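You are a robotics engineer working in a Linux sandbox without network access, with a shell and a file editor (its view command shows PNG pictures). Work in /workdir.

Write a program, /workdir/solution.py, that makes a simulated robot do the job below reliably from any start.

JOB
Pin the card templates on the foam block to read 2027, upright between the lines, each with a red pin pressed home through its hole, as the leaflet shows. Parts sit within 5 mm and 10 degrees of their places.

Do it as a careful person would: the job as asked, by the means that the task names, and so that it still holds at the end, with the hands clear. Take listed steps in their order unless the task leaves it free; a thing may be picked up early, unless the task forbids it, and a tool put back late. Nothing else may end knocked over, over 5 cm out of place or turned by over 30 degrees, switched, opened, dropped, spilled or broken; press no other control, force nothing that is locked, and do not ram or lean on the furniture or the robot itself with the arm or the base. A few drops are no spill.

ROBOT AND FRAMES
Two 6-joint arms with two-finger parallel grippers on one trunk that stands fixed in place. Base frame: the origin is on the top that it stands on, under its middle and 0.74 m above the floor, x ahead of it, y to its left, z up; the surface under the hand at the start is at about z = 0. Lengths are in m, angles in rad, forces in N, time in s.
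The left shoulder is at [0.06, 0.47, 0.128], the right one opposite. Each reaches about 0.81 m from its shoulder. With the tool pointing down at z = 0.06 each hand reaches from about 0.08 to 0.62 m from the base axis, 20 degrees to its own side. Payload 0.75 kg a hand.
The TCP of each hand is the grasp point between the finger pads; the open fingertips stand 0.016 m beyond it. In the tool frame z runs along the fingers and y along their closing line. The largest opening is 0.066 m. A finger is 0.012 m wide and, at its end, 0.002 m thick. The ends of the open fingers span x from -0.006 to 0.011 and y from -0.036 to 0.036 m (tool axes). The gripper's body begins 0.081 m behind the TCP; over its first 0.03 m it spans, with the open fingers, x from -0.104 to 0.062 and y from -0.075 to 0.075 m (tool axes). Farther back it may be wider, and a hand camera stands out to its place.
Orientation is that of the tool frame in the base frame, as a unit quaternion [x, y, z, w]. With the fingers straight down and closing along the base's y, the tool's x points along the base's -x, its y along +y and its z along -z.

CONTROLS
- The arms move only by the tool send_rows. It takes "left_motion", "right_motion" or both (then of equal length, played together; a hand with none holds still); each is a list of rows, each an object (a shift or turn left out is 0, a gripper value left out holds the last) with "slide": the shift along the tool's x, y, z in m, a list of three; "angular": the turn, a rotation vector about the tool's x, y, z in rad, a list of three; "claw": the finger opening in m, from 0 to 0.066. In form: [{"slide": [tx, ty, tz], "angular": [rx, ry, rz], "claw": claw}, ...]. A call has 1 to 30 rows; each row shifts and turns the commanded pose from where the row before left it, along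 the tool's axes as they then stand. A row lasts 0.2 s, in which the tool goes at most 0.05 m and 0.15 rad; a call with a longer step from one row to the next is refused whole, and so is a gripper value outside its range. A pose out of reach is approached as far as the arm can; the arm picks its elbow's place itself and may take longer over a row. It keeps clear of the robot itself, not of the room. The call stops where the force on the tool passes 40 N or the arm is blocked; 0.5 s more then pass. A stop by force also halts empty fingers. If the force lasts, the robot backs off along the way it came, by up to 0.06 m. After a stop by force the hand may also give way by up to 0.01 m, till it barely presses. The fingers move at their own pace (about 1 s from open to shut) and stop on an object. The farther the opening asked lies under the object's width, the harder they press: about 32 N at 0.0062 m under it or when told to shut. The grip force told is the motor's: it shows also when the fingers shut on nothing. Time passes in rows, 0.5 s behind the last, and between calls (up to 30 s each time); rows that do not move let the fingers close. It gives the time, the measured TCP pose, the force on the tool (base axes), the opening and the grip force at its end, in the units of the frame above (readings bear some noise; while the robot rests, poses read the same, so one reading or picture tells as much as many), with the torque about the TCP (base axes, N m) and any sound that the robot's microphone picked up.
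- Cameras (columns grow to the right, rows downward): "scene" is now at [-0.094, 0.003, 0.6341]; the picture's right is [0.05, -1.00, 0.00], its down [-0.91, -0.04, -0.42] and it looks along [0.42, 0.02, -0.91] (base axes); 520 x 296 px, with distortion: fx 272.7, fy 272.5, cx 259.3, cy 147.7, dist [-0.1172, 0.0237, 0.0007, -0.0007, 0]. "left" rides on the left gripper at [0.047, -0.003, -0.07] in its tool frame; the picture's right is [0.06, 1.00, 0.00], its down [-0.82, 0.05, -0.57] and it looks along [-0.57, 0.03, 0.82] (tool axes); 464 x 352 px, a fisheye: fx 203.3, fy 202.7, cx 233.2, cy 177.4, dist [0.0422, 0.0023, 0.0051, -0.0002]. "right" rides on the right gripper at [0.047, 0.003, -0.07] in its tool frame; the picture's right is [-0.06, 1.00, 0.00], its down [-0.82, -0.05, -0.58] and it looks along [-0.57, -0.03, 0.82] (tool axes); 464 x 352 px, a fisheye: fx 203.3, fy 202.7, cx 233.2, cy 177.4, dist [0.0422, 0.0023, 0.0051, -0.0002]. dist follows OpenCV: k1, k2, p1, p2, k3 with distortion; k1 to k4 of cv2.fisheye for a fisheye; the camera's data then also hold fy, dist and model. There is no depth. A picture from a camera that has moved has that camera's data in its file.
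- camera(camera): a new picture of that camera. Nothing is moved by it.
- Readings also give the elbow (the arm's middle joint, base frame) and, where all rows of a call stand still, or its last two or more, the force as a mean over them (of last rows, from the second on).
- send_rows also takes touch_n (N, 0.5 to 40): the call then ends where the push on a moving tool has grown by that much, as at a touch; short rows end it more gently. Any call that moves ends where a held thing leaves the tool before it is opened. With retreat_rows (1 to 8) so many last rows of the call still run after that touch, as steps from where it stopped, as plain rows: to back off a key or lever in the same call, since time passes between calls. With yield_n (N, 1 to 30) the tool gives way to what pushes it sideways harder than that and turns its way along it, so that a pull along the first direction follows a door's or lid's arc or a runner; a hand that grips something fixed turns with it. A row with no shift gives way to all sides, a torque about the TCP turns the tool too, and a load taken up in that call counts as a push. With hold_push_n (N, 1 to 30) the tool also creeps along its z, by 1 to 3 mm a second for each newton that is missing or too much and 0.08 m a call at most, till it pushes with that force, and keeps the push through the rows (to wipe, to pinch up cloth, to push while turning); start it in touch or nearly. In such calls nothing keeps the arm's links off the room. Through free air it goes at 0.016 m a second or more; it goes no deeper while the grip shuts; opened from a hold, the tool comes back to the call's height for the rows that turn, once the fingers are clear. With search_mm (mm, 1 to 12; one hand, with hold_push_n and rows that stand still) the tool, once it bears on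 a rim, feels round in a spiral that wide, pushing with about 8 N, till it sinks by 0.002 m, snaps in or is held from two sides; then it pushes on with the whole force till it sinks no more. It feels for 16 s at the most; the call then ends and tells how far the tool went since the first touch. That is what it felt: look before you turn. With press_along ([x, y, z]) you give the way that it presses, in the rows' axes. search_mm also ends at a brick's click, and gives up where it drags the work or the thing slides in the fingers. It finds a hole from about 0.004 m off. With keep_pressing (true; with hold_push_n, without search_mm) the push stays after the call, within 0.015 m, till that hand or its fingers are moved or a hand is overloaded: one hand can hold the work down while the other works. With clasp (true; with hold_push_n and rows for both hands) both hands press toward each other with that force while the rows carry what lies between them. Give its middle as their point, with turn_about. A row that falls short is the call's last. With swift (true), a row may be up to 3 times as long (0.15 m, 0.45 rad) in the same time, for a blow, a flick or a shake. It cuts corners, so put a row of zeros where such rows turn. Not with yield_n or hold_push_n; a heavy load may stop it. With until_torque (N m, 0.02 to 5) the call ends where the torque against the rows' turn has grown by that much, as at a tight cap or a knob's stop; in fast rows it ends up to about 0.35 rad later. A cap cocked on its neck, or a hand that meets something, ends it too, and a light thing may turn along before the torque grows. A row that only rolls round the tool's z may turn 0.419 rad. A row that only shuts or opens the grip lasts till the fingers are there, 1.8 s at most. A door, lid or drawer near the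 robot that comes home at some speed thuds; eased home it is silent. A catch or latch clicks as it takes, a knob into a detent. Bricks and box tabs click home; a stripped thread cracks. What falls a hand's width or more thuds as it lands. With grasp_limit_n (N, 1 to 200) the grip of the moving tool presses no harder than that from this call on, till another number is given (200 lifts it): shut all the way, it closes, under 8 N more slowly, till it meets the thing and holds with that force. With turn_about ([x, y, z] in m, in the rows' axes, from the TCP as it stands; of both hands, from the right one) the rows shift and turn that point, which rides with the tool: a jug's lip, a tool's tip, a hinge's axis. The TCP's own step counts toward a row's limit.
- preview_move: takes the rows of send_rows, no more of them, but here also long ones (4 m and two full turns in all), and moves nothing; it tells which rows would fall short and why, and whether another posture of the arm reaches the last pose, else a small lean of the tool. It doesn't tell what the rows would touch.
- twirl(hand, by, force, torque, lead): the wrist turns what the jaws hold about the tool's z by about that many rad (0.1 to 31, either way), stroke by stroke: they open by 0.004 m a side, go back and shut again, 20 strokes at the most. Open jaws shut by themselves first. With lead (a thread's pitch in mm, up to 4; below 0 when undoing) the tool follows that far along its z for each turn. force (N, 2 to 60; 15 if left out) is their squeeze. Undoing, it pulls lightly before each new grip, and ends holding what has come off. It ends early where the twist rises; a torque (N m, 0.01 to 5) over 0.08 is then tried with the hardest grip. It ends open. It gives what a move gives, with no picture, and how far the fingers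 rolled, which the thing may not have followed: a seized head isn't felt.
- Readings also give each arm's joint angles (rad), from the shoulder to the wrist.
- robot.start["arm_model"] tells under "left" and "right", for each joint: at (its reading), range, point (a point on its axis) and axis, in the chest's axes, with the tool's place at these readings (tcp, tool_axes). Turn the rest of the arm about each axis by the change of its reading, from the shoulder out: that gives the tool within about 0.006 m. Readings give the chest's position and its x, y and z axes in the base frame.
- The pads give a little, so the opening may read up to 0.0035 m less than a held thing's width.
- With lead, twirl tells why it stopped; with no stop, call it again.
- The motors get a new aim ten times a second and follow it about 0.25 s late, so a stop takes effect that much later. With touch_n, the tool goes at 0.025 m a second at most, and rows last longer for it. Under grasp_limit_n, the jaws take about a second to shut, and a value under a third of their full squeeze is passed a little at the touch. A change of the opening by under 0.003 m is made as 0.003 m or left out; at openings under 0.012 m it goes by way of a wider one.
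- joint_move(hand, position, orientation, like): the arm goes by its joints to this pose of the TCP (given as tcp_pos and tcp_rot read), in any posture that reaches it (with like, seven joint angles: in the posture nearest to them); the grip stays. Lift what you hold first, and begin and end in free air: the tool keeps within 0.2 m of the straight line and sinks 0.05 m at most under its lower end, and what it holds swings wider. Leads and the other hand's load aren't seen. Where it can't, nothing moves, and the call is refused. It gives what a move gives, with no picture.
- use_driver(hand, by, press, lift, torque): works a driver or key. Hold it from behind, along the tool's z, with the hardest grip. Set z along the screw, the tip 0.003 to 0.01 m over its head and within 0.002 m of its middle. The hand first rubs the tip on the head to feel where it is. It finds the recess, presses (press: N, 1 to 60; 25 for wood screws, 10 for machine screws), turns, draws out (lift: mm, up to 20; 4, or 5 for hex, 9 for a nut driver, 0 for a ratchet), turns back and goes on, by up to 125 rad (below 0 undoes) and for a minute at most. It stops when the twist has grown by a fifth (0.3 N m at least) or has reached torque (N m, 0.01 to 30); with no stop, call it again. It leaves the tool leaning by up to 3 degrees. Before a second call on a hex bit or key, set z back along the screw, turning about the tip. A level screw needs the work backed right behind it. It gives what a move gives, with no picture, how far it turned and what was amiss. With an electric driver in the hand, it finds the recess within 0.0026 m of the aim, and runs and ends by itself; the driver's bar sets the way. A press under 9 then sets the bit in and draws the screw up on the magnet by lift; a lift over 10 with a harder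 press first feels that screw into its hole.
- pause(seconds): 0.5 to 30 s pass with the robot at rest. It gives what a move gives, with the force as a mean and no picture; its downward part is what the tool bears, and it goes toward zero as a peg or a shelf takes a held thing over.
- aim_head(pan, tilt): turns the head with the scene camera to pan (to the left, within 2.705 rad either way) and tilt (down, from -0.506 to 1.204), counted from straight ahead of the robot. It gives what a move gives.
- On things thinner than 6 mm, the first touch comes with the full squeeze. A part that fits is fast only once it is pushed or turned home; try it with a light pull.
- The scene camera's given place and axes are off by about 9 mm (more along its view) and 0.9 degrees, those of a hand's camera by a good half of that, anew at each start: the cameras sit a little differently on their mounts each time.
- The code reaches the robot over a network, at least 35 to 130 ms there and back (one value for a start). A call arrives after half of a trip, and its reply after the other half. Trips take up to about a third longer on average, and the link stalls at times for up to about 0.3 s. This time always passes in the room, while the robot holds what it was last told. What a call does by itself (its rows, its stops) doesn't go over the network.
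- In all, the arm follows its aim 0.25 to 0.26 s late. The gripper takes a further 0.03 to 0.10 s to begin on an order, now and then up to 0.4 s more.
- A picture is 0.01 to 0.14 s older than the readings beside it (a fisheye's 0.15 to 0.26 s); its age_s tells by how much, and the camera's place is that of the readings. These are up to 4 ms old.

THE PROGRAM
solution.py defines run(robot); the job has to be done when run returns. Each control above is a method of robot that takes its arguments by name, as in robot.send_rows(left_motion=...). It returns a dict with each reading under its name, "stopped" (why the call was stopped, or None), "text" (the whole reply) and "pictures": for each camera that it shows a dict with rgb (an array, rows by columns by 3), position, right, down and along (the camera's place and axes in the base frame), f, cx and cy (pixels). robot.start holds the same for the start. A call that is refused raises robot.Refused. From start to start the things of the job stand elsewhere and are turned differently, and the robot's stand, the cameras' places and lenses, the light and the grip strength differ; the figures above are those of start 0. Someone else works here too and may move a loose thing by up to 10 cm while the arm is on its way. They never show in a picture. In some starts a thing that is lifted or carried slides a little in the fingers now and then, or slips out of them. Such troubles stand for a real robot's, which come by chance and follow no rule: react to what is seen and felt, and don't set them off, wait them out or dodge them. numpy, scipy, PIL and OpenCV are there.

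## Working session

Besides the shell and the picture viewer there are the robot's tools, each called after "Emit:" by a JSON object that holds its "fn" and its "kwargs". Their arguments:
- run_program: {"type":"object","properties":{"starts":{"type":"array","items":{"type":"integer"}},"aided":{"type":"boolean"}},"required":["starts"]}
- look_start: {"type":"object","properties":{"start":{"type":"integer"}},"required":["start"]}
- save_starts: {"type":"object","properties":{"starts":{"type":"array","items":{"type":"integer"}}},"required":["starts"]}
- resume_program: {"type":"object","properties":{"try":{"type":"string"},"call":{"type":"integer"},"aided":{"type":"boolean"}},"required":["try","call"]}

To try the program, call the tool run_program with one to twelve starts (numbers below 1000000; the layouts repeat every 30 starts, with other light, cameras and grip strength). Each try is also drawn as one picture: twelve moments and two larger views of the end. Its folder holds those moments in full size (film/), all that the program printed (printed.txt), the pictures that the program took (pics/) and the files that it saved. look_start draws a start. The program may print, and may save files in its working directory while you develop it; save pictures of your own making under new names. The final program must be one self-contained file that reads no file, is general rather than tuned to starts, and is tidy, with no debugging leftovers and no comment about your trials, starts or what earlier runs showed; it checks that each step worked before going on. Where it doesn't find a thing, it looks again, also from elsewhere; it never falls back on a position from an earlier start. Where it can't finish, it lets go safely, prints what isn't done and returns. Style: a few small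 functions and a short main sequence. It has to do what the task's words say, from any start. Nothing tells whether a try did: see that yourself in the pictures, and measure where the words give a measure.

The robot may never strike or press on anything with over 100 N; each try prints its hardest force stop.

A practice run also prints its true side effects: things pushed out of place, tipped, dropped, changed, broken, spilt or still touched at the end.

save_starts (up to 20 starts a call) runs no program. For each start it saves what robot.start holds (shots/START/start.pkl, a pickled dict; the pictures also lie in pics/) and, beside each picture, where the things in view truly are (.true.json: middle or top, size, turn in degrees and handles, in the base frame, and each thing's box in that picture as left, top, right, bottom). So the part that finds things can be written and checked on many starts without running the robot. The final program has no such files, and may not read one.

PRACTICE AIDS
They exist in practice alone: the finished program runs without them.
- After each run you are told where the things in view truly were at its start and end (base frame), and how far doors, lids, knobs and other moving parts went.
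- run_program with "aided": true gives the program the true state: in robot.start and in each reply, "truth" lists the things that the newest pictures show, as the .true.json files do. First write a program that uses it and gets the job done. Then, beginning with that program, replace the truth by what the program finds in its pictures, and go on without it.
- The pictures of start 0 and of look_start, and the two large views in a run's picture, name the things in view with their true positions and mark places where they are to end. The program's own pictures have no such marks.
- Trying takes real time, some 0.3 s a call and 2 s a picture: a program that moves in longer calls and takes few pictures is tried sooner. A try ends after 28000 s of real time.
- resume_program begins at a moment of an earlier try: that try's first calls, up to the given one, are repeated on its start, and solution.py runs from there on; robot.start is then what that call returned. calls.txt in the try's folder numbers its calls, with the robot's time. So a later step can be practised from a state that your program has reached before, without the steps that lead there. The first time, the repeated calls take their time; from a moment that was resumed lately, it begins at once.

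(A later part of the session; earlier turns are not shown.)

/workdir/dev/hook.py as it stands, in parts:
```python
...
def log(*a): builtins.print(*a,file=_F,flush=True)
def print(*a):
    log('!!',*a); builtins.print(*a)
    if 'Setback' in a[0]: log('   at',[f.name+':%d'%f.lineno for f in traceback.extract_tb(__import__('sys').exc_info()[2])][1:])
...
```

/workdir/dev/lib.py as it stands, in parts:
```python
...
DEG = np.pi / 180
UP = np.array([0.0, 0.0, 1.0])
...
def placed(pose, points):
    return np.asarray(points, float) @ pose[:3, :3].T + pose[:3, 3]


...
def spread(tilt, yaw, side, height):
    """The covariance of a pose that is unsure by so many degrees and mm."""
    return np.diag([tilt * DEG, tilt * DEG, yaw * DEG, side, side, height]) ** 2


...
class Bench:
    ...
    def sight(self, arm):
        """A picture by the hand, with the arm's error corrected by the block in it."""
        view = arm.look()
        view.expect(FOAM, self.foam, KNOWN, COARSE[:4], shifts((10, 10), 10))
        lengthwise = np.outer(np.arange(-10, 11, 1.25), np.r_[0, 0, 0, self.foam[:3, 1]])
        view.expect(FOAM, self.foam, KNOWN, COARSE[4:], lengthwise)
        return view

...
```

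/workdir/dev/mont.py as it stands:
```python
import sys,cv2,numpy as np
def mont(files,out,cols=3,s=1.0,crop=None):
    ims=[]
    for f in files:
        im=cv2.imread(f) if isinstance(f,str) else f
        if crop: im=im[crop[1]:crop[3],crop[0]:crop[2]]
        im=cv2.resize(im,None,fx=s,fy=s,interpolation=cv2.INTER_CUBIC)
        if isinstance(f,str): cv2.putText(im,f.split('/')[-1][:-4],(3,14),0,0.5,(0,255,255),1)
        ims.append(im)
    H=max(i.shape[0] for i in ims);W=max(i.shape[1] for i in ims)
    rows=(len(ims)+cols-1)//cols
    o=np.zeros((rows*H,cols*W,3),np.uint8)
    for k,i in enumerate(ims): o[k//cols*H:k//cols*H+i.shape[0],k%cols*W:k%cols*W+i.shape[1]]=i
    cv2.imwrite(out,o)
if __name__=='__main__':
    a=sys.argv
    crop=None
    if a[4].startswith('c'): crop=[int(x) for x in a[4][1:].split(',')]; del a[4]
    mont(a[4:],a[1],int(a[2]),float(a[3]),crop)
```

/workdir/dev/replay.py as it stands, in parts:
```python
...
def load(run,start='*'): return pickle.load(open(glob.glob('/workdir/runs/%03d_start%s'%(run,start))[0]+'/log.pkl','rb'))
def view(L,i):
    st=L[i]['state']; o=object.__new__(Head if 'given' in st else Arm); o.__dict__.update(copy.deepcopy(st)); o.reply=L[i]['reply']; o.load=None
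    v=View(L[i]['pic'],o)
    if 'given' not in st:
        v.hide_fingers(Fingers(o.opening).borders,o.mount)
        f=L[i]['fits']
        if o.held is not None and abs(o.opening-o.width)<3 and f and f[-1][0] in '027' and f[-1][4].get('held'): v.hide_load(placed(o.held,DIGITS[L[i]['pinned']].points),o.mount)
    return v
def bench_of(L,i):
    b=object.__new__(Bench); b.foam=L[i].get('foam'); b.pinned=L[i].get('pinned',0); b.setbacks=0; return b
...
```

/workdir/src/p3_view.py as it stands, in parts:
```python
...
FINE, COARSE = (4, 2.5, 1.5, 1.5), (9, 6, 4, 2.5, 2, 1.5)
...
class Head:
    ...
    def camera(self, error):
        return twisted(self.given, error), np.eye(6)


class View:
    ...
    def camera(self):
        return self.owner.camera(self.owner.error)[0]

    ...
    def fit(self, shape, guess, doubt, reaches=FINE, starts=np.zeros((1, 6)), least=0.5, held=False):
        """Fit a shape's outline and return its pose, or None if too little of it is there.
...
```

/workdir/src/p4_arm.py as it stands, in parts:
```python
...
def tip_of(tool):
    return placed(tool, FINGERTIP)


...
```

View /workdir/start0/pics/000_scene.png

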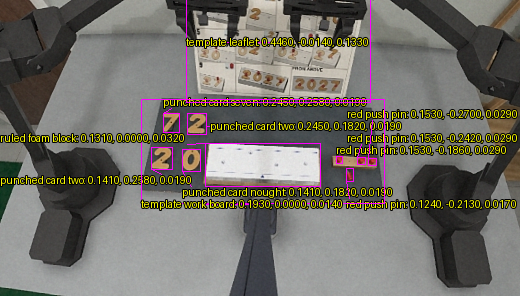

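```bash
cd /workdir; grep -v "^    v" runs/025_start15/log.txt | cut -c1-220 | head -120
```

```text
SLOT 0 call 13 t 28
  found card (115.0 181.6 -35.0 | 0.0 0.0 -0.2)
  pick left 2 w 44 h0 l20 call 19
  miss [-0.   0.5 -0.1] F [-0.1  1.3  1.6]
  grip 43.0 7.6
  place tilt 0 h0 l19 call 33
 RESULT card 0 [0.1 0.2] yaw 0.5 True
  found Pin (19.1 -255.8 -39.6 | 0.0 0.0 0.2)
  pick right Pin w 11.5 h-25 l29 call 54
  #62 stops so far: 1, the hardest at 44 N stopped in row 7 (right hand): the force on the tool passed its limit at 44 N (the readings are from after the stop); the commanded pose is now the measured one
!! Setback at digit 1: stopped in row 7 (right hand): the force on the tool passed its limit at 44 N (the readings are from after the stop); the commanded pose is now the measured one.
   at ['g:1263', 'pin_card:1156', 'take_pin:1079', 'take_standing_pin:1058', 'g:1263', 'pick:869', 'descend:628', 'slide:603', 'drive:1324', 'drive:596', 'send:1253', 'send:587']
  #63 stops so far: 1, the hardest at 44 N
  #64 stops so far: 1, the hardest at 44 N
  #65 stops so far: 1, the hardest at 44 N
  #68 stops so far: 1, the hardest at 44 N
  #70 stops so far: 1, the hardest at 44 N
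  #71 stops so far: 1, the hardest at 44 N
SLOT 0 call 72 t 108
  #73 stops so far: 1, the hardest at 44 N
  #76 stops so far: 1, the hardest at 44 N
  #77 stops so far: 1, the hardest at 44 N
  found card (0.1 94.9 0.1 | 0.0 0.0 0.4)
     true two [181  95  54] -89 0; nought [191 182  19] -90 0; two [191 258  19] -90 0; seven [295 258  19] -90 0; block [181   0  32] -90 0
 RESULT card 0 [0.1 0.3] yaw 0.4 True
  #79 stops so far: 1, the hardest at 44 N
  #82 stops so far: 1, the hardest at 44 N
  #83 stops so far: 1, the hardest at 44 N
  found Pin (19.5 -266.4 -39.5 | 0.0 0.0 0.2)
     true pin [ 203 -186   29] -90 0; pin [ 203 -214   29] -90 0; pin [ 203 -242   29] -90 0; pin [ 204 -269   29] -87 0; block [181   0  32] -90 0
  pick right Pin w 11.5 h-25 l29 call 84
  #85 stops so far: 1, the hardest at 44 N
  #86 stops so far: 1, the hardest at 44 N
  #87 stops so far: 1, the hardest at 44 N
  #89 stops so far: 1, the hardest at 44 N
  #91 stops so far: 1, the hardest at 44 N
  #92 stops so far: 2, the hardest at 44 N stopped in row 6 (right hand): the force on the tool passed its limit at 42 N (the readings are from after the stop); the commanded pose is now the measured one
!! Setback at digit 1: stopped in row 6 (right hand): the force on the tool passed its limit at 42 N (the readings are from after the stop); the commanded pose is now the measured one.
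   at ['g:1263', 'pin_card:1156', 'take_pin:1079', 'take_standing_pin:1058', 'g:1263', 'pick:869', 'descend:628', 'slide:603', 'drive:1324', 'drive:596', 'send:1253', 'send:587']
  #93 stops so far: 2, the hardest at 44 N
  #94 stops so far: 2, the hardest at 44 N
  #95 stops so far: 2, the hardest at 44 N
  #98 stops so far: 2, the hardest at 44 N
  #100 stops so far: 2, the hardest at 44 N
  #101 stops so far: 2, the hardest at 44 N
SLOT 0 call 102 t 155
  #103 stops so far: 2, the hardest at 44 N
  #106 stops so far: 2, the hardest at 44 N
  #107 stops so far: 2, the hardest at 44 N
  found card (0.1 95.0 -0.2 | -0.0 0.0 0.5)
     true two [181  95  54] -89 0; nought [191 182  19] -90 0; two [191 258  19] -90 0; seven [295 258  19] -90 0; block [181   0  32] -90 0
 RESULT card 0 [0.1 0.4] yaw 0.5 True
  #109 stops so far: 2, the hardest at 44 N
  #112 stops so far: 2, the hardest at 44 N
  #113 stops so far: 2, the hardest at 44 N
  found Pin (20.1 -256.3 -39.5 | 0.0 0.0 0.2)
     true pin [ 203 -186   29] -90 0; pin [ 203 -214   29] -90 0; pin [ 203 -242   29] -90 0; pin [ 204 -269   29] -89 0; block [181   0  32] -90 0
  pick right Pin w 11.5 h-25 l29 call 114
  #115 stops so far: 2, the hardest at 44 N
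  #116 stops so far: 2, the hardest at 44 N
  #117 stops so far: 2, the hardest at 44 N
  #119 stops so far: 2, the hardest at 44 N
  #121 stops so far: 2, the hardest at 44 N
  #122 stops so far: 3, the hardest at 44 N stopped in row 6 (right hand): the force on the tool passed its limit at 44 N (the readings are from after the stop); the commanded pose is now the measured one
!! Setback at digit 1: stopped in row 6 (right hand): the force on the tool passed its limit at 44 N (the readings are from after the stop); the commanded pose is now the measured one.
   at ['g:1263', 'pin_card:1156', 'take_pin:1079', 'take_standing_pin:1058', 'g:1263', 'pick:869', 'descend:628', 'slide:603', 'drive:1324', 'drive:596', 'send:1253', 'send:587']
  #123 stops so far: 3, the hardest at 44 N
  #124 stops so far: 3, the hardest at 44 N
  #125 stops so far: 3, the hardest at 44 N
  #128 stops so far: 3, the hardest at 44 N
  #130 stops so far: 3, the hardest at 44 N
  #131 stops so far: 3, the hardest at 44 N
SLOT 0 call 132 t 202
  #133 stops so far: 3, the hardest at 44 N
  #136 stops so far: 3, the hardest at 44 N
  #137 stops so far: 3, the hardest at 44 N
  found card (0.1 94.9 -0.1 | 0.0 0.0 0.5)
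     true two [181  95  54] -89 0; nought [191 182  19] -90 0; two [191 258  19] -90 0; seven [295 258  19] -90 0; block [181   0  32] -90 0
 RESULT card 0 [0.1 0.3] yaw 0.5 True
  #139 stops so far: 3, the hardest at 44 N
  #142 stops so far: 3, the hardest at 44 N
  #143 stops so far: 3, the hardest at 44 N
  found Pin (19.7 -254.2 -39.5 | 0.0 0.0 0.2)
     true pin [ 203 -186   29] -90 0; pin [ 203 -214   29] -90 0; pin [ 203 -242   29] -90 0; pin [ 203 -269   29] -91 0; block [181   0  32] -90 0
  pick right Pin w 11.5 h-25 l29 call 144
  #145 stops so far: 3, the hardest at 44 N
  #146 stops so far: 3, the hardest at 44 N
  #147 stops so far: 3, the hardest at 44 N
  #149 stops so far: 3, the hardest at 44 N
  #151 stops so far: 3, the hardest at 44 N
  #152 stops so far: 4, the hardest at 45 N stopped in row 6 (right hand): the force on the tool passed its limit at 45 N (the readings are from after the stop); the commanded pose is now the measured one
!! Setback at digit 1: stopped in row 6 (right hand): the force on the tool passed its limit at 45 N (the readings are from after the stop); the commanded pose is now the measured one.
   at ['g:1263', 'pin_card:1156', 'take_pin:1079', 'take_standing_pin:1058', 'g:1263', 'pick:869', 'descend:628', 'slide:603', 'drive:1324', 'drive:596', 'send:1253', 'send:587']
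  #153 stops so far: 4, the hardest at 45 N
  #154 stops so far: 4, the hardest at 45 N
  #155 stops so far: 4, the hardest at 45 N
  #158 stops so far: 4, the hardest at 45 N
  #160 stops so far: 4, the hardest at 45 N
  #161 stops so far: 4, the hardest at 45 N
SLOT 0 call 162 t 248
  #163 stops so far: 4, the hardest at 45 N
  #166 stops so far: 4, the hardest at 45 N
  #167 stops so far: 4, the hardest at 45 N
  found card (0.1 94.9 0.2 | 0.0 0.0 0.5)
     true two [181  95  54] -89 0; nought [191 182  19] -90 0; two [191 258  19] -90 0; seven [295 258  19] -90 0; block [181   0  32] -90 0
 RESULT card 0 [0.1 0.3] yaw 0.5 True
  #169 stops so far: 4, the hardest at 45 N
  #172 stops so far: 4, the hardest at 45 N
  #173 stops so far: 4, the hardest at 45 N
  found Pin (19.2 -256.0 -39.5 | 0.0 0.0 0.2)
     true pin [ 203 -186   29] -90 0; pin [ 203 -214   29] -90 0; pin [ 203 -242   29] -90 0; pin [ 203 -269   29] -93 0; block [181   0  32] -90 0
  pick right Pin w 11.5 h-25 l29 call 174
  #175 stops so far: 4, the hardest at 45 N
  #176 stops so far: 4, the hardest at 45 N
  #177 stops so far: 4, the hardest at 45 N
  #179 stops so far: 4, the hardest at 45 N
  #181 stops so far: 4, the hardest at 45 N
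  #182 stops so far: 5, the hardest at 45 N stopped in row 6 (right hand): the force on the tool passed its limit at 44 N (the readings are from after the stop); the commanded pose is now the measured one
!! Setback at digit 1: stopped in row 6 (right hand): the force on the tool passed its limit at 44 N (the readings are from after the stop); the commanded pose is now the measured one.
   at ['g:1263', 'pin_card:1156', 'take_pin:1079', 'take_standing_pin:1058', 'g:1263', 'pick:869', 'descend:628', 'slide:603', 'drive:1324', 'drive:596', 'send:1253', 'send:587']
```

```bash
cd /workdir; grep -v "^    v" runs/025_start19/log.txt | cut -c1-220 | head -150
```

```text
SLOT 0 call 13 t 30
  found card (117.4 175.1 -35.2 | 0.0 0.0 -0.2)
  pick left 2 w 44 h0 l20 call 19
  miss [-0.6  0.3  0.1] F [ 0.7 -0.8  1.5]
  grip 43.0 9.2
  inhand shift (1.5 0.1 1.0 | 0.2 0.1 0.2) 43.0
  place tilt 0 h0 l19 call 33
INJECT card at [ 37.7 102.5  45.4] call 36
!! Setback at digit 1: injected drop.
   at ['g:1263', 'lay_card:994', 'g:1263', 'place_card:963', 'travel:618', 'drive:1323']
SLOT 0 call 46 t 80
  found card (80.1 150.6 -43.1 | 9.8 2.5 -3.2)
     true two [214 151  16] -93 10; nought [141 182  19] -90 0; two [141 258  19] -90 0; seven [245 258  19] -90 0; block [131   0  32] -90 0
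  pick left 2 w 14 h-48 l35 call 52
  miss [0.2 0.8 1.1] F [ 2.  -4.2  7.2]
  grip 13.3 10.0
  place tilt 0 h-44 l25 call 66
INJECT card at [ 65.6 129.6  48.2] call 69
!! Setback at digit 1: injected drop.
   at ['g:1263', 'lay_card:994', 'g:1263', 'place_card:963', 'travel:618', 'drive:1323']
SLOT 0 call 79 t 132
  found card (84.8 139.9 -42.1 | 0.0 0.0 -2.5)
     true two [213 147  12] -92 0; nought [141 182  19] -90 0; two [141 258  19] -90 0; seven [245 258  19] -90 0; block [131   0  32] -90 0
  pick left 2 w 14 h-47 l27 call 85
  miss [0.8 0.2 2.4] F [ 2.2 -3.2  9.5]
  grip 13.3 8.5
  inhand shift (2.2 -1.1 -0.3 | 0.4 -1.5 1.2) 13.3
  place tilt 0 h-46 l27 call 99
 RESULT card 0 [-1.   0.6] yaw 2.5 True
  found Pin (22.7 -270.1 -39.4 | 0.0 0.0 0.1)
     true pin [ 153 -186   29] -90 0; pin [ 153 -214   29] -90 0; pin [ 153 -242   29] -90 0; pin [ 153 -270   29] -90 0; block [131   0  32] -90 0
  pick right Pin w 11.5 h-25 l29 call 120
  miss [-0.4 -1.9 -0.2] F [-0.8  1.5  2.1]
  grip 11.0 26.0
INJECT pin at [ 9.5 82.6 38.7] call 137
!! Setback at digit 1: injected drop.
   at ['g:1263', 'pin_card:1161', 'insert_pin:1144', 'travel:618', 'drive:1323']
SLOT 0 call 148 t 240
  found card (-1.2 88.1 -0.6 | 0.0 0.0 2.7)
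     true two [130  95  54] -87 0; nought [141 182  19] -90 0; two [141 258  19] -90 0; seven [245 258  19] -90 0; block [131   0  32] -90 0
 RESULT card 0 [-1.2 -6.7] yaw 2.7 False
  pick left 2 w 14 h-42 l20 call 154
  miss [1.1 0.2 2.5] F [ 0.8 -1.2  4.5]
  grip 13.3 7.4
  place tilt 0 h-44 l19 call 167
 RESULT card 0 [-0.5  1.4] yaw -0.1 True
  found LyingPin (7.3 45.6 0.5 | 0.0 -0.0 -4.8)
     true pin [ 153 -186   29] -90 0; pin [ 153 -214   29] -90 0; pin [ 153 -242   29] -90 0; pin [145  45  59] -94 90; block [131   1  32] -90 0
  pick left LyingPin w 12 h-4 l19 call 187
  miss [-0.3 -0.3  0.8] F [ 1.7 -0.5  2.3]
  grip 11.0 26.2
  set_down left pin (100.0 -60.0 -42.0 | 0.0 0.0 90.0) call 200
  found Pin (22.8 -242.1 -39.5 | 0.0 -0.0 0.1)
     true pin [ 153 -186   29] -90 0; pin [ 153 -214   29] -90 0; pin [ 153 -242   29] -90 0; pin [237 -55  17] 0 90; block [131   1  32] -90 0
  pick right Pin w 11.5 h-25 l29 call 215
  miss [-1.3  0.2  1.1] F [0.8 1.7 2. ]
  grip 11.3 26.3
  two-view (-2.0 -0.7 -1.4 | -1.4 -0.1 -0.0) tip [-2.9  2.8  9.7] tilt 1.5 [0]
  two-view (-0.3 0.3 0.1 | 1.2 1.2 0.0) tip [-1.4  2.3  6. ] tilt 1.0 [0]
  two-view (0.4 0.3 -0.2 | 0.9 -1.8 0.0) tip [0.8 1.  2.5] tilt 1.1 [0]
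  push h-34 l28 [1.  0.6 0.2] 3:[ 1.2 -0.6 -2. ]2 6:-5.6/3 8:-6.7/0 10:-7.2/5 11:-8.0/7 12:-8.7/7 13:-9.0/7 14:-12.7/6* 15:-16.3/11 0:[  1.4  -1.9 -13.5]-0 True
 RESULT pin 0 [ -0.1  -0.1 -13.3] m 0.89
SLOT 1 call 259 t 397
  found card (9.8 180.0 -35.0 | 0.0 -0.0 -0.8)
     true two [131  95  54] -89 0; nought [141 182  19] -90 0; two [141 258  19] -90 0; seven [245 258  19] -90 0; block [131  -1  32] -90 0
  pick left 0 w 14 h-26 l20 call 267
  miss [0.5 0.2 2.6] F [ 1.7  1.8 10.4]
  grip 12.9 7.6
  inhand shift (-0.1 1.9 -0.7 | 0.9 1.8 -3.0) 12.9
  place tilt 0 h-22 l17 call 281
 RESULT card 1 [1.4 0.4] yaw 0.6 True
  found Pin (26.0 -217.0 -39.5 | 0.0 0.0 0.1)
     true pin [ 153 -186   29] -90 0; pin [ 153 -214   29] -90 0; pin [125  94  56] -105 0; pin [237 -55  17] 0 90; block [131  -1  32] -90 0
  pick right Pin w 11.5 h-25 l29 call 302
  miss [ 0.6 -0.4  1.3] F [0.3 1.  2.5]
  grip 11.3 25.7
  two-view (-2.9 -0.4 -2.0 | -0.7 -0.4 0.0) tip [-1.9  3.5 10.4] tilt 0.9 [1]
  two-view (-0.3 -0.0 -0.4 | -0.3 -0.8 0.0) tip [-0.1  0.4  4.2] tilt 1.6 [1]
  two-view (-0.1 0.1 0.1 | 0.1 0.7 0.0) tip [-0.1  0.3  3.8] tilt 1.2 [1]
  push h-34 l30 [ 1.2 -0.1  1.2] 3:[ 1.3 -1.  -2.6]2 6:-9.1/5 8:-15.4/9 0:[  1.8  -0.9 -14.9]8 True
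!! Setback at digit 2: the pin is not seen where it should be.
   at ['g:1263', 'pin_card:1163', 'expect:431']
SLOT 1 call 350 t 528
  found card (1.1 29.7 -0.3 | 0.0 -0.0 0.7)
     true two [131  95  54] -88 0; nought [132  29  54] -89 0; two [141 258  19] -90 0; seven [245 258  19] -90 0; block [131  -1  32] -90 0
 RESULT card 1 [ 1.1 -1.6] yaw 0.7 False
  pick left 0 w 14 h-25 l19 call 356
  miss [ 0.5 -0.1  2.6] F [ 1.3 -1.7  4.6]
  grip 12.9 8.0
  inhand shift (0.1 1.3 -1.0 | 0.1 1.6 -1.6) 12.9
  place tilt 0 h-23 l18 call 369
 RESULT card 1 [0.5 0.7] yaw 0.5 True
  found LyingPin (38.6 61.4 -0.0 | 0.0 -0.0 110.1)
     true pin [ 153 -186   29] -90 0; pin [172  54  59] 21 90; pin [125  95  56] -105 0; pin [237 -55  17] 0 90; block [131   0  32] -90 0
  pick right LyingPin w 11.5 h109 l35 call 389
  miss [-0.9 -0.8  2.4] F [-0.2  1.5  1.9]
  grip 11.0 25.8
  two-view (0.7 0.8 -0.4 | -0.4 -0.7 0.0) tip [ 1.1 -0.4 10.3] tilt 1.0 [178]
  two-view (-0.7 0.0 -0.0 | 0.4 0.1 -0.0) tip [1.  1.7 5.4] tilt 0.8 [178]
  two-view (-0.5 0.0 -0.1 | -0.3 -0.3 0.0) tip [-0.   1.6  3.5] tilt 1.0 [179]
  push h-34 l54 [-0.5  1.2  0.8] 3:[-2.2 -2.  -4.8]2 6:-13.7/2 8:-21.2/5 0:[ -2.2  -2.4 -21.1]6 True
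!! Setback at digit 2: the pin is not home yet.
   at ['g:1263', 'pin_card:1165']
SLOT 1 call 439 t 668
  found card (0.3 31.4 -0.4 | 0.0 -0.0 1.0)
     true two [131  96  54] -87 0; nought [132  32  54] -89 0; two [141 258  19] -90 0; seven [245 258  19] -90 0; block [131   1  32] -90 0
 RESULT card 1 [0.3 0.3] yaw 1.0 True
  found Pin (20.4 28.1 -11.1 | 0.0 -0.0 0.2)
     true pin [ 153 -186   29] -90 0; pin [151  28  71] -168 180; pin [125  95  56] -105 0; pin [237 -55  17] 0 90; block [131   1  32] -90 0
  pick right Pin w 11.5 h-25 l29 call 451
  miss [-0.7 -1.1 -0.4] F [-0.8  1.2  1.7]
  grip 11.0 25.8
  push h-25 l30 [ -1.2  -4.1 -11.7] 3:[ -0.9  -3.3 -12.2]7 6:-12.3/9 8:-12.2/14 10:-12.3/14 11:-12.3/15 12:-12.3/16 13:-12.3/18 14:-12.3/19 15:-12.3/18 16:-12.5/22 18:-12.5/24 0:[ -0.2  -1.7 -12.2]6 True
 RESULT pin 1 [ -2.4   0.3 -13. ] m 0.88
SLOT 2 call 480 t 737
  found card (11.5 253.9 -35.1 | 0.0 0.0 -0.4)
     true two [132  96  54] -87 0; nought [134  34  54] -89 0; two [141 258  19] -90 0; seven [245 258  19] -90 0; block [132   1  32] -90 0
  pick left 2 w 44 h0 l20 call 489
  miss [ 0.5 -0.6  0.9] F [0.8 0.  2.5]
  grip 43.0 8.9
  place tilt 0 h0 l20 call 503
 RESULT card 2 [0.5 0.2] yaw 1.2 True
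  found Pin (24.4 -187.5 -39.5 | 0.0 0.0 0.2)
     true pin [ 153 -186   29] -90 0; pin [151  31  71] -160 180; pin [125  95  56] -105 0; pin [237 -55  17] 0 90; block [132   1  32] -90 0
  pick right Pin w 11.5 h-25 l29 call 524
  miss [ 0.3 -0.5  0.5] F [0.3 0.9 2. ]
  grip 11.3 26.1
INJECT pin at [  2.6 -48.5  44.1] call 541
!! Setback at digit 3: injected drop.
   at ['g:1263', 'pin_card:1161', 'insert_pin:1144', 'travel:618', 'drive:1323']
SLOT 2 call 552 t 853
  found card (0.3 -32.6 -0.4 | 0.0 0.0 1.2)
     true two [132  96  54] -87 0; nought [134  34  54] -89 0; two [132 -31  54] -89 0; seven [245 258  19] -90 0; block [132   1  32] -90 0
 RESULT card 2 [ 0.3 -1.2] yaw 1.2 True
  found LyingPin (21.3 -69.2 -0.0 | -0.0 0.0 -106.7)
     true pin [150 -76  59] 163 90; pin [151  31  71] -160 180; pin [125  95  56] -105 0; pin [237 -55  17] 0 90; block [132   1  32] -90 0
  pick right LyingPin w 11.5 h-106 l34 call 564
  miss [-0.2 -0.2 -0.9] F [-0.3  1.6  1.8]
  grip 11.0 25.6
  #577 the right forearm leant on something, up to 10 N
  #579 the right forearm leant on something, up to 15 N
  two-view (-0.4 1.4 0.1 | 3.5 -0.6 -0.1) tip [ 0.3  2.2 10.6] tilt 3.9 [3, 180]
  two-view (-0.1 -1.5 -0.1 | -1.9 0.9 -0.0) tip [-0.5  0.7  6.2] tilt 2.0 [2, 180]
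  two-view (-0.2 -0.0 -0.1 | -0.8 -1.3 0.1) tip [-0.7 -0.6  3. ] tilt 1.9 [2, 180]
  push h-33 l53 [-0.5 -0.3 -0.7] 3:[-0.5 -0.4 -2.1]4 6:-6.2/4 8:-8.5/10 10:-13.5/7* 11:-17.7/10 0:[  0.   -0.3 -16. ]4 True
 RESULT pin 2 [ -0.3   0.  -12.8] m 0.93
SLOT 3 call 603 t 930
  found card (113.2 254.9 -35.0 | 0.0 0.0 0.3)
     true two [132  96  54] -87 0; nought [134  34  54] -90 0; two [133 -30  54] -89 0; seven [245 258  19] -90 0; block [132   1  32] -90 0
  pick left 7 w 14 h90 l19 call 611
```

```bash
cd /workdir; grep -l "leant" runs/02[2-5]*/log.txt; grep -h "leant" runs/02[2-5]*/log.txt | cut -c1-200; sed -n 570,585p runs/025_start19/calls.txt | cut -c1-200; cat shots/19/pics/000_scene.true.json | python3 -c "
import json,sys
for t in json.load(sys.stdin): print(t)" | cut -c1-300
```

```text
runs/025_start19/log.txt
  #577 the right forearm leant on something, up to 10 N
  #579 the right forearm leant on something, up to 15 N
570 887.1 s send_rows
571 888.7 s send_rows
572 888.8 s camera
573 890.5 s send_rows
574 890.6 s camera
575 891.8 s send_rows
576 894.7 s send_rows
577 898.9 s send_rows
578 899.1 s camera
579 900.2 s send_rows
580 906.1 s send_rows
581 906.2 s camera
582 907.9 s send_rows
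583 908.0 s camera
584 909.8 s send_rows
585 911.2 s send_rows
time_s
things
```

```bash
cd /workdir; python3 - <<'E'
import sys; sys.path.insert(0,'dev')
from replay import *
S=pickle.load(open('runs/025_start19/sends.pkl','rb'))
L=load(25,19)
i=[k for k,l in enumerate(L) if l['state'].get('side')=='right'][0]
a=view(L,i).owner
for s in S:
    if 562<=s['n']<=590:
        p=s['pose']; print(s['n'],s['side'],'tip',tip_of(p),'wrist',placed(p,[0,0,-200]),'j',s['joints']/DEG,'F',s['F'],s['load'])
print(a.pivots)
E
```

```text
562 right tip [154.18 -71.36 101.13] wrist [214.6  -85.84 308.71] j [ 68.    10.78  96.99  19.74  74.87 -98.31] F [-0.4 -4.2 -1. ] None
563 right tip [153.04 -65.7  108.31] wrist [214.24 -89.83 314.76] j [ 67.83   9.73  97.26  21.14  73.5  -98.24] F [1.6 4.4 0.3] None
565 right tip [153.29 -73.37  99.59] wrist [190.1   52.31 272.21] j [ 75.17  39.37  59.04   4.01 116.8    2.27] F [-1.7 -8.4 -0.4] None
566 right tip [148.5  -66.94 103.26] wrist [186.35  58.99 275.48] j [ 75.71  40.72  55.97   4.67 118.64   3.34] F [-1.2 -8.5 -1.1] None
568 right tip [149.6  -71.4   80.56] wrist [187.68  55.52 251.99] j [ 75.7   40.78  61.14   4.37 113.82   2.96] F [ 2.4  7.9 -0.3] None
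570 right tip [150.44 -72.84  72.46] wrist [187.7   55.49 243.03] j [ 75.73  40.8   62.56   3.89 112.09   2.64] F [0.8 2.6 1.6] None
571 right tip [153.58 -73.88  66.18] wrist [191.54  54.18 236.8 ] j [ 75.3   41.07  63.3    3.8  111.06   2.49] F [0.3 0.7 1.4] None
573 right tip [153.3  -75.58  59.02] wrist [192.07  53.19 228.91] j [ 75.21  41.2   64.48   3.88 109.78   2.32] F [-0.3  1.6  1.8] None
575 right tip [153.2  -76.1   58.22] wrist [192.56  54.08 226.9 ] j [ 75.19  41.28  64.44   3.89 109.85   2.13] F [-1.5  1.1  2.2] pin
576 right tip [153.16 -77.48  80.17] wrist [192.33  53.18 248.52] j [ 75.19  39.75  62.93   3.87 113.01   2.08] F [ 0.4  1.7 -3. ] pin
577 left tip [177.58 112.64  95.83] wrist [212.87 203.91 289.15] j [ 60.2   -3.01 120.31  29.12  49.89 -73.18] F [-1.  12.5  1.5] None
579 right tip [157.37 -78.48  98.72] wrist [197.71  52.04 266.91] j [ 74.6   38.86  60.96   3.86 115.96   2.05] F [-0.5  0.3 -2.3] pin
580 right tip [115.94 -20.6  104.8 ] wrist [ 257.5  -115.21  238.82] j [  60.29   15.86  105.28   62.08   67.41 -115.15] F [ 2.7  5.3 -0.8] pin
582 right tip [127.01 -24.54  91.15] wrist [ 266.48 -118.79  227.58] j [  58.25   17.77  105.5    62.37   68.14 -117.8 ] F [-0.6  0.   0.3] pin
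584 right tip [125.81 -28.59  83.75] wrist [ 265.94 -122.2   219.93] j [  57.98   18.15  106.66   62.89   67.85 -119.33] F [0.1 0.4 1.8] pin
585 right tip [127.02 -27.98  79.43] wrist [ 266.89 -121.96  215.64] j [  57.87   18.73  106.74   63.15   67.5  -120.07] F [-0.3  1.2  2. ] pin
588 right tip [126.47 -29.06  74.65] wrist [ 266.55 -122.4   211.1 ] j [  57.9    19.23  106.96   63.36   67.17 -120.59] F [-0.2 -0.5  1. ] pin
[[  60.1 -469.9   79.8]
 [  60.1 -469.9  127.8]
 [ 150.5 -355.5  396.7]
 [ 270.5 -203.5  446.9]
 [ 330.4 -127.5  472. ]
 [ 328.9 -129.3  367.3]]
```

```bash
cd /workdir; sed -n '/found Pin/,/Setback/p' runs/025_start15/log.txt | head -14 | cut -c1-200; python3 - <<'E'
import sys; sys.path.insert(0,'dev')
from replay import *
S=pickle.load(open('runs/025_start15/sends.pkl','rb'))
for s in S:
    if 52<=s['n']<=64:
        p=s['pose']; print(s['n'],s['side'],'tip',tip_of(p),'wrist',placed(p,[0,0,-200]),'close',p[:3,1],'F',s['F'],s['load'],s['opening'])
E
```

```text
  found Pin (19.1 -255.8 -39.6 | 0.0 0.0 0.2)
  pick right Pin w 11.5 h-25 l29 call 54
    v18 r Pin m=0.84 (205.0 -254.4 13.4 | 0.0 0.0 -25.0) cam [-0.7 -0.2  0.2] [-1.3 -0.2 -0.1]
    v19 r Pin m=0.96 (205.4 -254.2 13.3 | 0.0 0.0 -25.0) cam [-0.1 -0.5  0.2] [-0.6  0.3  0.8]
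  #62 stops so far: 1, the hardest at 44 N stopped in row 7 (right hand): the force on the tool passed its limit at 44 N (the readings are from after the stop); the commanded pose is now the measured 
!! Setback at digit 1: stopped in row 7 (right hand): the force on the tool passed its limit at 44 N (the readings are from after the stop); the commanded pose is now the measured one.
  found Pin (19.5 -266.4 -39.5 | 0.0 0.0 0.2)
     true pin [ 203 -186   29] -90 0; pin [ 203 -214   29] -90 0; pin [ 203 -242   29] -90 0; pin [ 204 -269   29] -87 0; block [181   0  32] -90 0
  pick right Pin w 11.5 h-25 l29 call 84
  #85 stops so far: 1, the hardest at 44 N
  #86 stops so far: 1, the hardest at 44 N
  #87 stops so far: 1, the hardest at 44 N
    v27 r Pin m=0.87 (205.0 -264.8 13.5 | 0.0 0.0 -25.0) cam [-0.8 -0.3  0.1] [-0.8 -0.3 -0. ]
  #89 stops so far: 1, the hardest at 44 N
52 right tip [ 208.88 -267.83   96.46] wrist [ 272.28 -286.59  302.81] close [-0.32 -0.95  0.01] F [0.5 0.2 2. ] None 65.9
53 right tip [ 209.31 -267.38   81.62] wrist [ 270.4  -290.94  288.17] close [-0.35 -0.94 -0.  ] F [0.8 0.7 2. ] None 65.9
55 right tip [ 209.63 -268.33   99.9 ] wrist [ 268.85 -291.98  306.98] close [-0.35 -0.94 -0.01] F [-0.1  0.7 -3.6] None 65.9
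56 right tip [ 212.24 -250.8    99.41] wrist [ 283.5  -307.72  295.96] close [-0.41 -0.9  -0.11] F [ 0.1 -0.2  1.7] None 22.2
57 right tip [ 205.5  -245.13   72.76] wrist [ 296.73 -287.11  264.76] close [-0.42 -0.91  0.  ] F [-2.2 -3.3 -0.3] None 22.2
59 right tip [ 207.76 -249.42   52.61] wrist [ 298.43 -292.03  244.74] close [-0.43 -0.9   0.  ] F [0.9 0.8 2.2] None 22.2
61 right tip [ 206.45 -249.19   47.23] wrist [ 296.11 -294.94  239.11] close [-0.43 -0.9  -0.02] F [-0.8 -1.8 18.5] None 21.8
62 right tip [ 206.66 -248.57   47.21] wrist [ 296.85 -298.61  237.77] close [-0.42 -0.91 -0.04] F [ 0.2 -2.8  6.1] None 21.9
63 right tip [ 206.6  -249.08   85.84] wrist [ 297.08 -298.59  276.4 ] close [-0.42 -0.91 -0.03] F [-0.1 -1.6 -3.8] None 22.2
64 right tip [ 208.92 -249.02   99.78] wrist [ 289.74 -303.96  293.18] close [-0.42 -0.9  -0.08] F [ 1.1 -0.7 -2.4] None 22.2
```

```bash
cd /workdir; python3 - <<'E'
import glob,re
for f in sorted(glob.glob('runs/02[45]*/log.txt')):
    out=[];cur=[]
    for l in open(f):
        m=re.match(r'\s+v\d+ (\w) Needle m=([\d.]+)',l)
        if m: cur.append(m.group(1)+m.group(2)[1:] if m.group(2)[0]=='0' else m.group(1)+'1.0')
        if l.startswith('  push'): out.append(' '.join(cur)+'   '+l.split()[2]); cur=[]
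    print(f); print('   '+'\n   '.join(out))
E
```

```text
runs/024_start10/log.txt
   r1.0 l1.0 r.91 l1.0 r.95 l1.0   l28
   r.64 l1.0 r.71 l1.0 r.88 l1.0   l29
   r1.0 l1.0 r1.0 l.91 r1.0 l.82   l29
   r.59 l.12 r1.0 l.35 r1.0 l.74   l29
runs/024_start11/log.txt
   r.96 l1.0 r.77 l1.0 r.92 l1.0   l29
   r.96 l1.0 r1.0 l1.0 r.88 l1.0   l30
   r.88 l1.0 r1.0 l1.0 r.96 l1.0   l29
   r.88 l.50 r1.0 l.28 r1.0 l.56   l30
runs/024_start6/log.txt
   r.73 l.26 r.88 l.84 r.83 l.91   l29
   r.59 l1.0 r1.0 l1.0 r1.0 l1.0   l29
   r1.0 l1.0 r.91 l.85 r.82 l.62   l29
   r.86 l.18 r1.0 l.76 r.91 l.76   l29
runs/024_start9/log.txt
   r1.0 l.39 r1.0 l.85 r1.0 l.85   l34
      l34
   r.88 l1.0 r.75 l1.0 r.88 l.97   l29
   r1.0 l1.0 r.92 l.88 r.92 l1.0   l29
   r.92 l.25 r.73 l.53 r.96 l.71   l29
runs/025_start15/log.txt
   
runs/025_start16/log.txt
   r1.0 l1.0 r1.0 l1.0 r1.0 l1.0   l29
runs/025_start17/log.txt
   r1.0 l1.0 r1.0 l1.0 r1.0 l1.0   l29
   r.96 l.94 r.86 l.94 r.88 l1.0   l30
   r.96 l1.0 r.73 l1.0 r1.0 l1.0   l29
   r.64 l1.0 r.53 l1.0 r.72 l1.0   l53
   r.25 l.47 r.00 l.50 r.03 l.81   l65
runs/025_start18/log.txt
   r1.0 l1.0 r.92 l1.0 r1.0 l.85   l34
   r.67 l1.0 r.55 l1.0 r1.0 l1.0   l29
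   r.94 l1.0 r.97 l.97 r1.0 l1.0   l54
   r.44 l.24 r.53 l.29 r.75 l.38   l54
runs/025_start19/log.txt
   r.82 l1.0 r.95 l1.0 r1.0 l1.0   l28
   r.92 l.94 r.79 l1.0 r.92 l1.0   l30
   r.00 l.00 r.03 l.00 r.03 l.00   l54
      l30
   r.37 l.94 r.37 l.82 r.61 l1.0   l53
   r.21 l.06 r.61 l.59 r.66 l.65   l54
runs/025_start20/log.txt
   r.68 l1.0 r.73 l1.0 r.62 l1.0   l29
   r.82 l1.0 r.82 l1.0 r1.0 l1.0   l29
   r.62 l1.0 r.67 l.97 r.92 l1.0   l30
   r.50 l.26 r.73 l.65 r.79 l.94   l29
runs/025_start21/log.txt
   r.82 l1.0 r.88 l1.0 r.73 l1.0   l28
   r.79 l1.0 r.75 l1.0 r.75 l1.0   l29
   r.92 l1.0 r.86 l1.0 r.95 l1.0   l29
   r.18 l.21 r.39 l.56 r.61 l.85   l55
runs/025_start22/log.txt
   r1.0 l1.0 r1.0 l1.0 r1.0 l1.0   l28
   r1.0 l1.0 r.91 l1.0 r1.0 l1.0   l29
   r.95 l1.0 r1.0 l1.0 r1.0 l.97   l29
   r.45 l.12 r.61 l.59 r.76 l.85   l52
```

```bash
cd /workdir; cat > dev/a1.py <<'E'
from replay import *
for run,start in [(25,s) for s in (16,17,18,19,20,21,22)]+[(24,s) for s in (6,9,10,11)]:
    L=load(run,start); out={}
    for i,l in enumerate(L):
        names=[f[0] for f in l['fits']]
        if l['state'].get('side')=='left' and 'Needle' in names:
            b=bench_of(L,i); laid=[f[5] for f in L[i-1]['fits'] if f[0] in '027'][0]
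            v=view(L,i); arm=v.owner; arm.look=lambda v=v: v
            try: b.sight(arm)
            except Trouble: out.setdefault(b.pinned,[]).append('nofoam'); continue
            seen=v.fit(b.card,laid,spread(0.01,0.01,3,0.01),COARSE[1:],held=True)
            if seen is None: out.setdefault(b.pinned,[]).append('none%.2f'%v.match); continue
            d=(seen-laid)[:3,3]; r=v.camera[:3,0]; a=np.cross(UP,r)
            out.setdefault(b.pinned,[]).append('%4.1f,%4.1f m%.2f'%(d@r,d@a,v.match))
    print(run,start)
    for k,o in out.items(): print('   ',k,' | '.join(o))
E
cd dev; time python3 a1.py
```

```text
25 16
    0 -0.4, 1.0 m0.96 | -0.2, 0.8 m0.99 | -0.3, 1.0 m0.98
25 17
    0 -0.2, 0.4 m0.99 | -0.3, 0.5 m0.98 | -0.3, 0.6 m0.98
    1 -0.5, 4.8 m0.67 | -0.6, 4.8 m0.68 | -0.5, 4.5 m0.74 | -0.2, 1.5 m0.91 | -0.3, 1.7 m0.89 |  0.0, 1.3 m0.84
    2 -0.3, 0.4 m0.94 | -0.4, 0.4 m0.92 | -0.4, 0.3 m0.93
    3 -2.4, 1.1 m0.98 | -2.7, 1.0 m0.97 | -2.8, 1.2 m0.97
25 18
    0  0.1,-0.2 m0.98 | -0.0, 0.1 m0.99 | -0.2, 0.3 m0.95
    1  0.4,-0.8 m0.92 |  0.5,-0.7 m0.93 |  0.5,-1.3 m0.91
    2 -0.5, 0.9 m0.94 | -0.6, 1.2 m0.94 | -0.7, 1.3 m0.94
    3 -0.4, 0.7 m0.91 | -0.1, 0.6 m0.90 | -0.3, 0.7 m0.90
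25 19
    0  0.0, 1.1 m0.98 | -0.2, 1.0 m0.98 | -0.1, 1.2 m0.97
    1 -1.4, 7.1 m0.68 | -1.4, 7.2 m0.66 | -1.4, 6.8 m0.66 |  0.9,-1.7 m0.95 |  0.7,-0.4 m0.93 |  0.8,-0.1 m0.97
    2  0.5,-1.5 m0.88 |  0.8,-0.4 m0.87 |  0.1, 0.1 m0.87
    3 -0.1, 0.2 m0.96 | -1.2, 0.3 m0.94 | -1.1, 0.1 m0.95
25 20
    0 -0.3, 0.1 m0.99 | -0.2, 0.6 m0.98 | -0.5, 0.8 m0.97
    1  0.7,-2.8 m0.99 |  0.7,-2.7 m0.96 |  0.7,-2.5 m0.97
    2 -0.4, 0.6 m0.92 | -0.4, 0.5 m0.92 | -0.4, 0.7 m0.94
    3 -0.1, 0.2 m0.97 | -0.1, 0.1 m0.96 | -0.1, 0.1 m0.98
25 21
    0 -0.3, 0.5 m0.96 | -0.2, 0.6 m0.98 | -0.4, 0.6 m0.97
    1 -0.4, 0.2 m0.97 | -0.3, 0.4 m0.97 | -0.4, 1.1 m0.92
    2 -0.1,-0.7 m0.89 | -0.1,-0.6 m0.90 |  0.0,-0.9 m0.89
    3 -1.0, 0.2 m0.95 | -1.0, 0.2 m0.93 | -1.4, 0.7 m0.92
25 22
    0 -0.3, 0.4 m0.96 | -0.4, 0.6 m0.96 | -0.3, 0.7 m0.98
    1 -0.1, 0.4 m0.96 | -0.1, 0.7 m0.96 | -0.2, 0.6 m0.96
    2 -0.5, 0.3 m0.90 | -0.4, 0.4 m0.91 | -0.4, 0.3 m0.90
    3 -0.8, 0.3 m0.92 | -1.0, 0.7 m0.94 | -1.1, 1.0 m0.95
24 6
    0 -0.3, 0.7 m0.93 | -0.5, 1.1 m0.93 | -0.6, 0.9 m0.93
    1  0.1, 0.3 m0.97 |  0.0, 0.4 m0.96 | -0.0, 0.4 m0.97
    2 -0.5, 0.8 m0.95 | -0.6, 0.9 m0.97 | -0.6, 1.0 m0.97
    3 -0.5, 0.6 m0.99 | -0.4, 0.6 m0.99 | -0.3, 0.5 m0.99
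24 9
    0 -0.0, 0.2 m0.98 | -0.0, 0.3 m0.96 | -0.1, 0.4 m0.93
    1  0.6,-1.3 m0.96 |  0.6,-1.4 m0.92 |  0.7,-1.1 m0.94
    2 -0.5, 0.9 m0.87 | -0.5, 1.0 m0.86 | -0.4, 0.7 m0.88
    3  0.3,-0.3 m0.95 |  0.4,-0.4 m0.92 |  0.3,-0.1 m0.93
24 10
    0 -0.0, 0.7 m0.97 | -0.2, 0.7 m0.98 | -0.2, 0.8 m0.98
    1  0.7,-0.1 m0.93 |  0.8,-0.4 m0.94 |  1.0,-0.3 m0.91
    2 -0.2, 1.1 m0.92 | -0.2, 1.2 m0.92 | -0.2, 0.8 m0.91
    3 -0.0, 0.2 m0.97 |  0.2,-0.2 m0.98 |  0.1,-0.2 m0.98
24 11
    0 -0.1, 0.3 m0.98 | -0.1, 0.5 m0.99 | -0.4, 0.6 m0.98
    1  0.2, 0.3 m0.98 |  0.1, 1.0 m0.97 | -0.2, 0.5 m0.98
    2 -0.3, 1.3 m0.93 | -0.3, 0.6 m0.93 | -0.2, 0.8 m0.93
    3 -0.0,-0.0 m0.97 |  0.1,-0.0 m0.96 | -0.1, 0.3 m0.95
real	0m45.005s
user	0m39.119s
sys	0m0.849s
```

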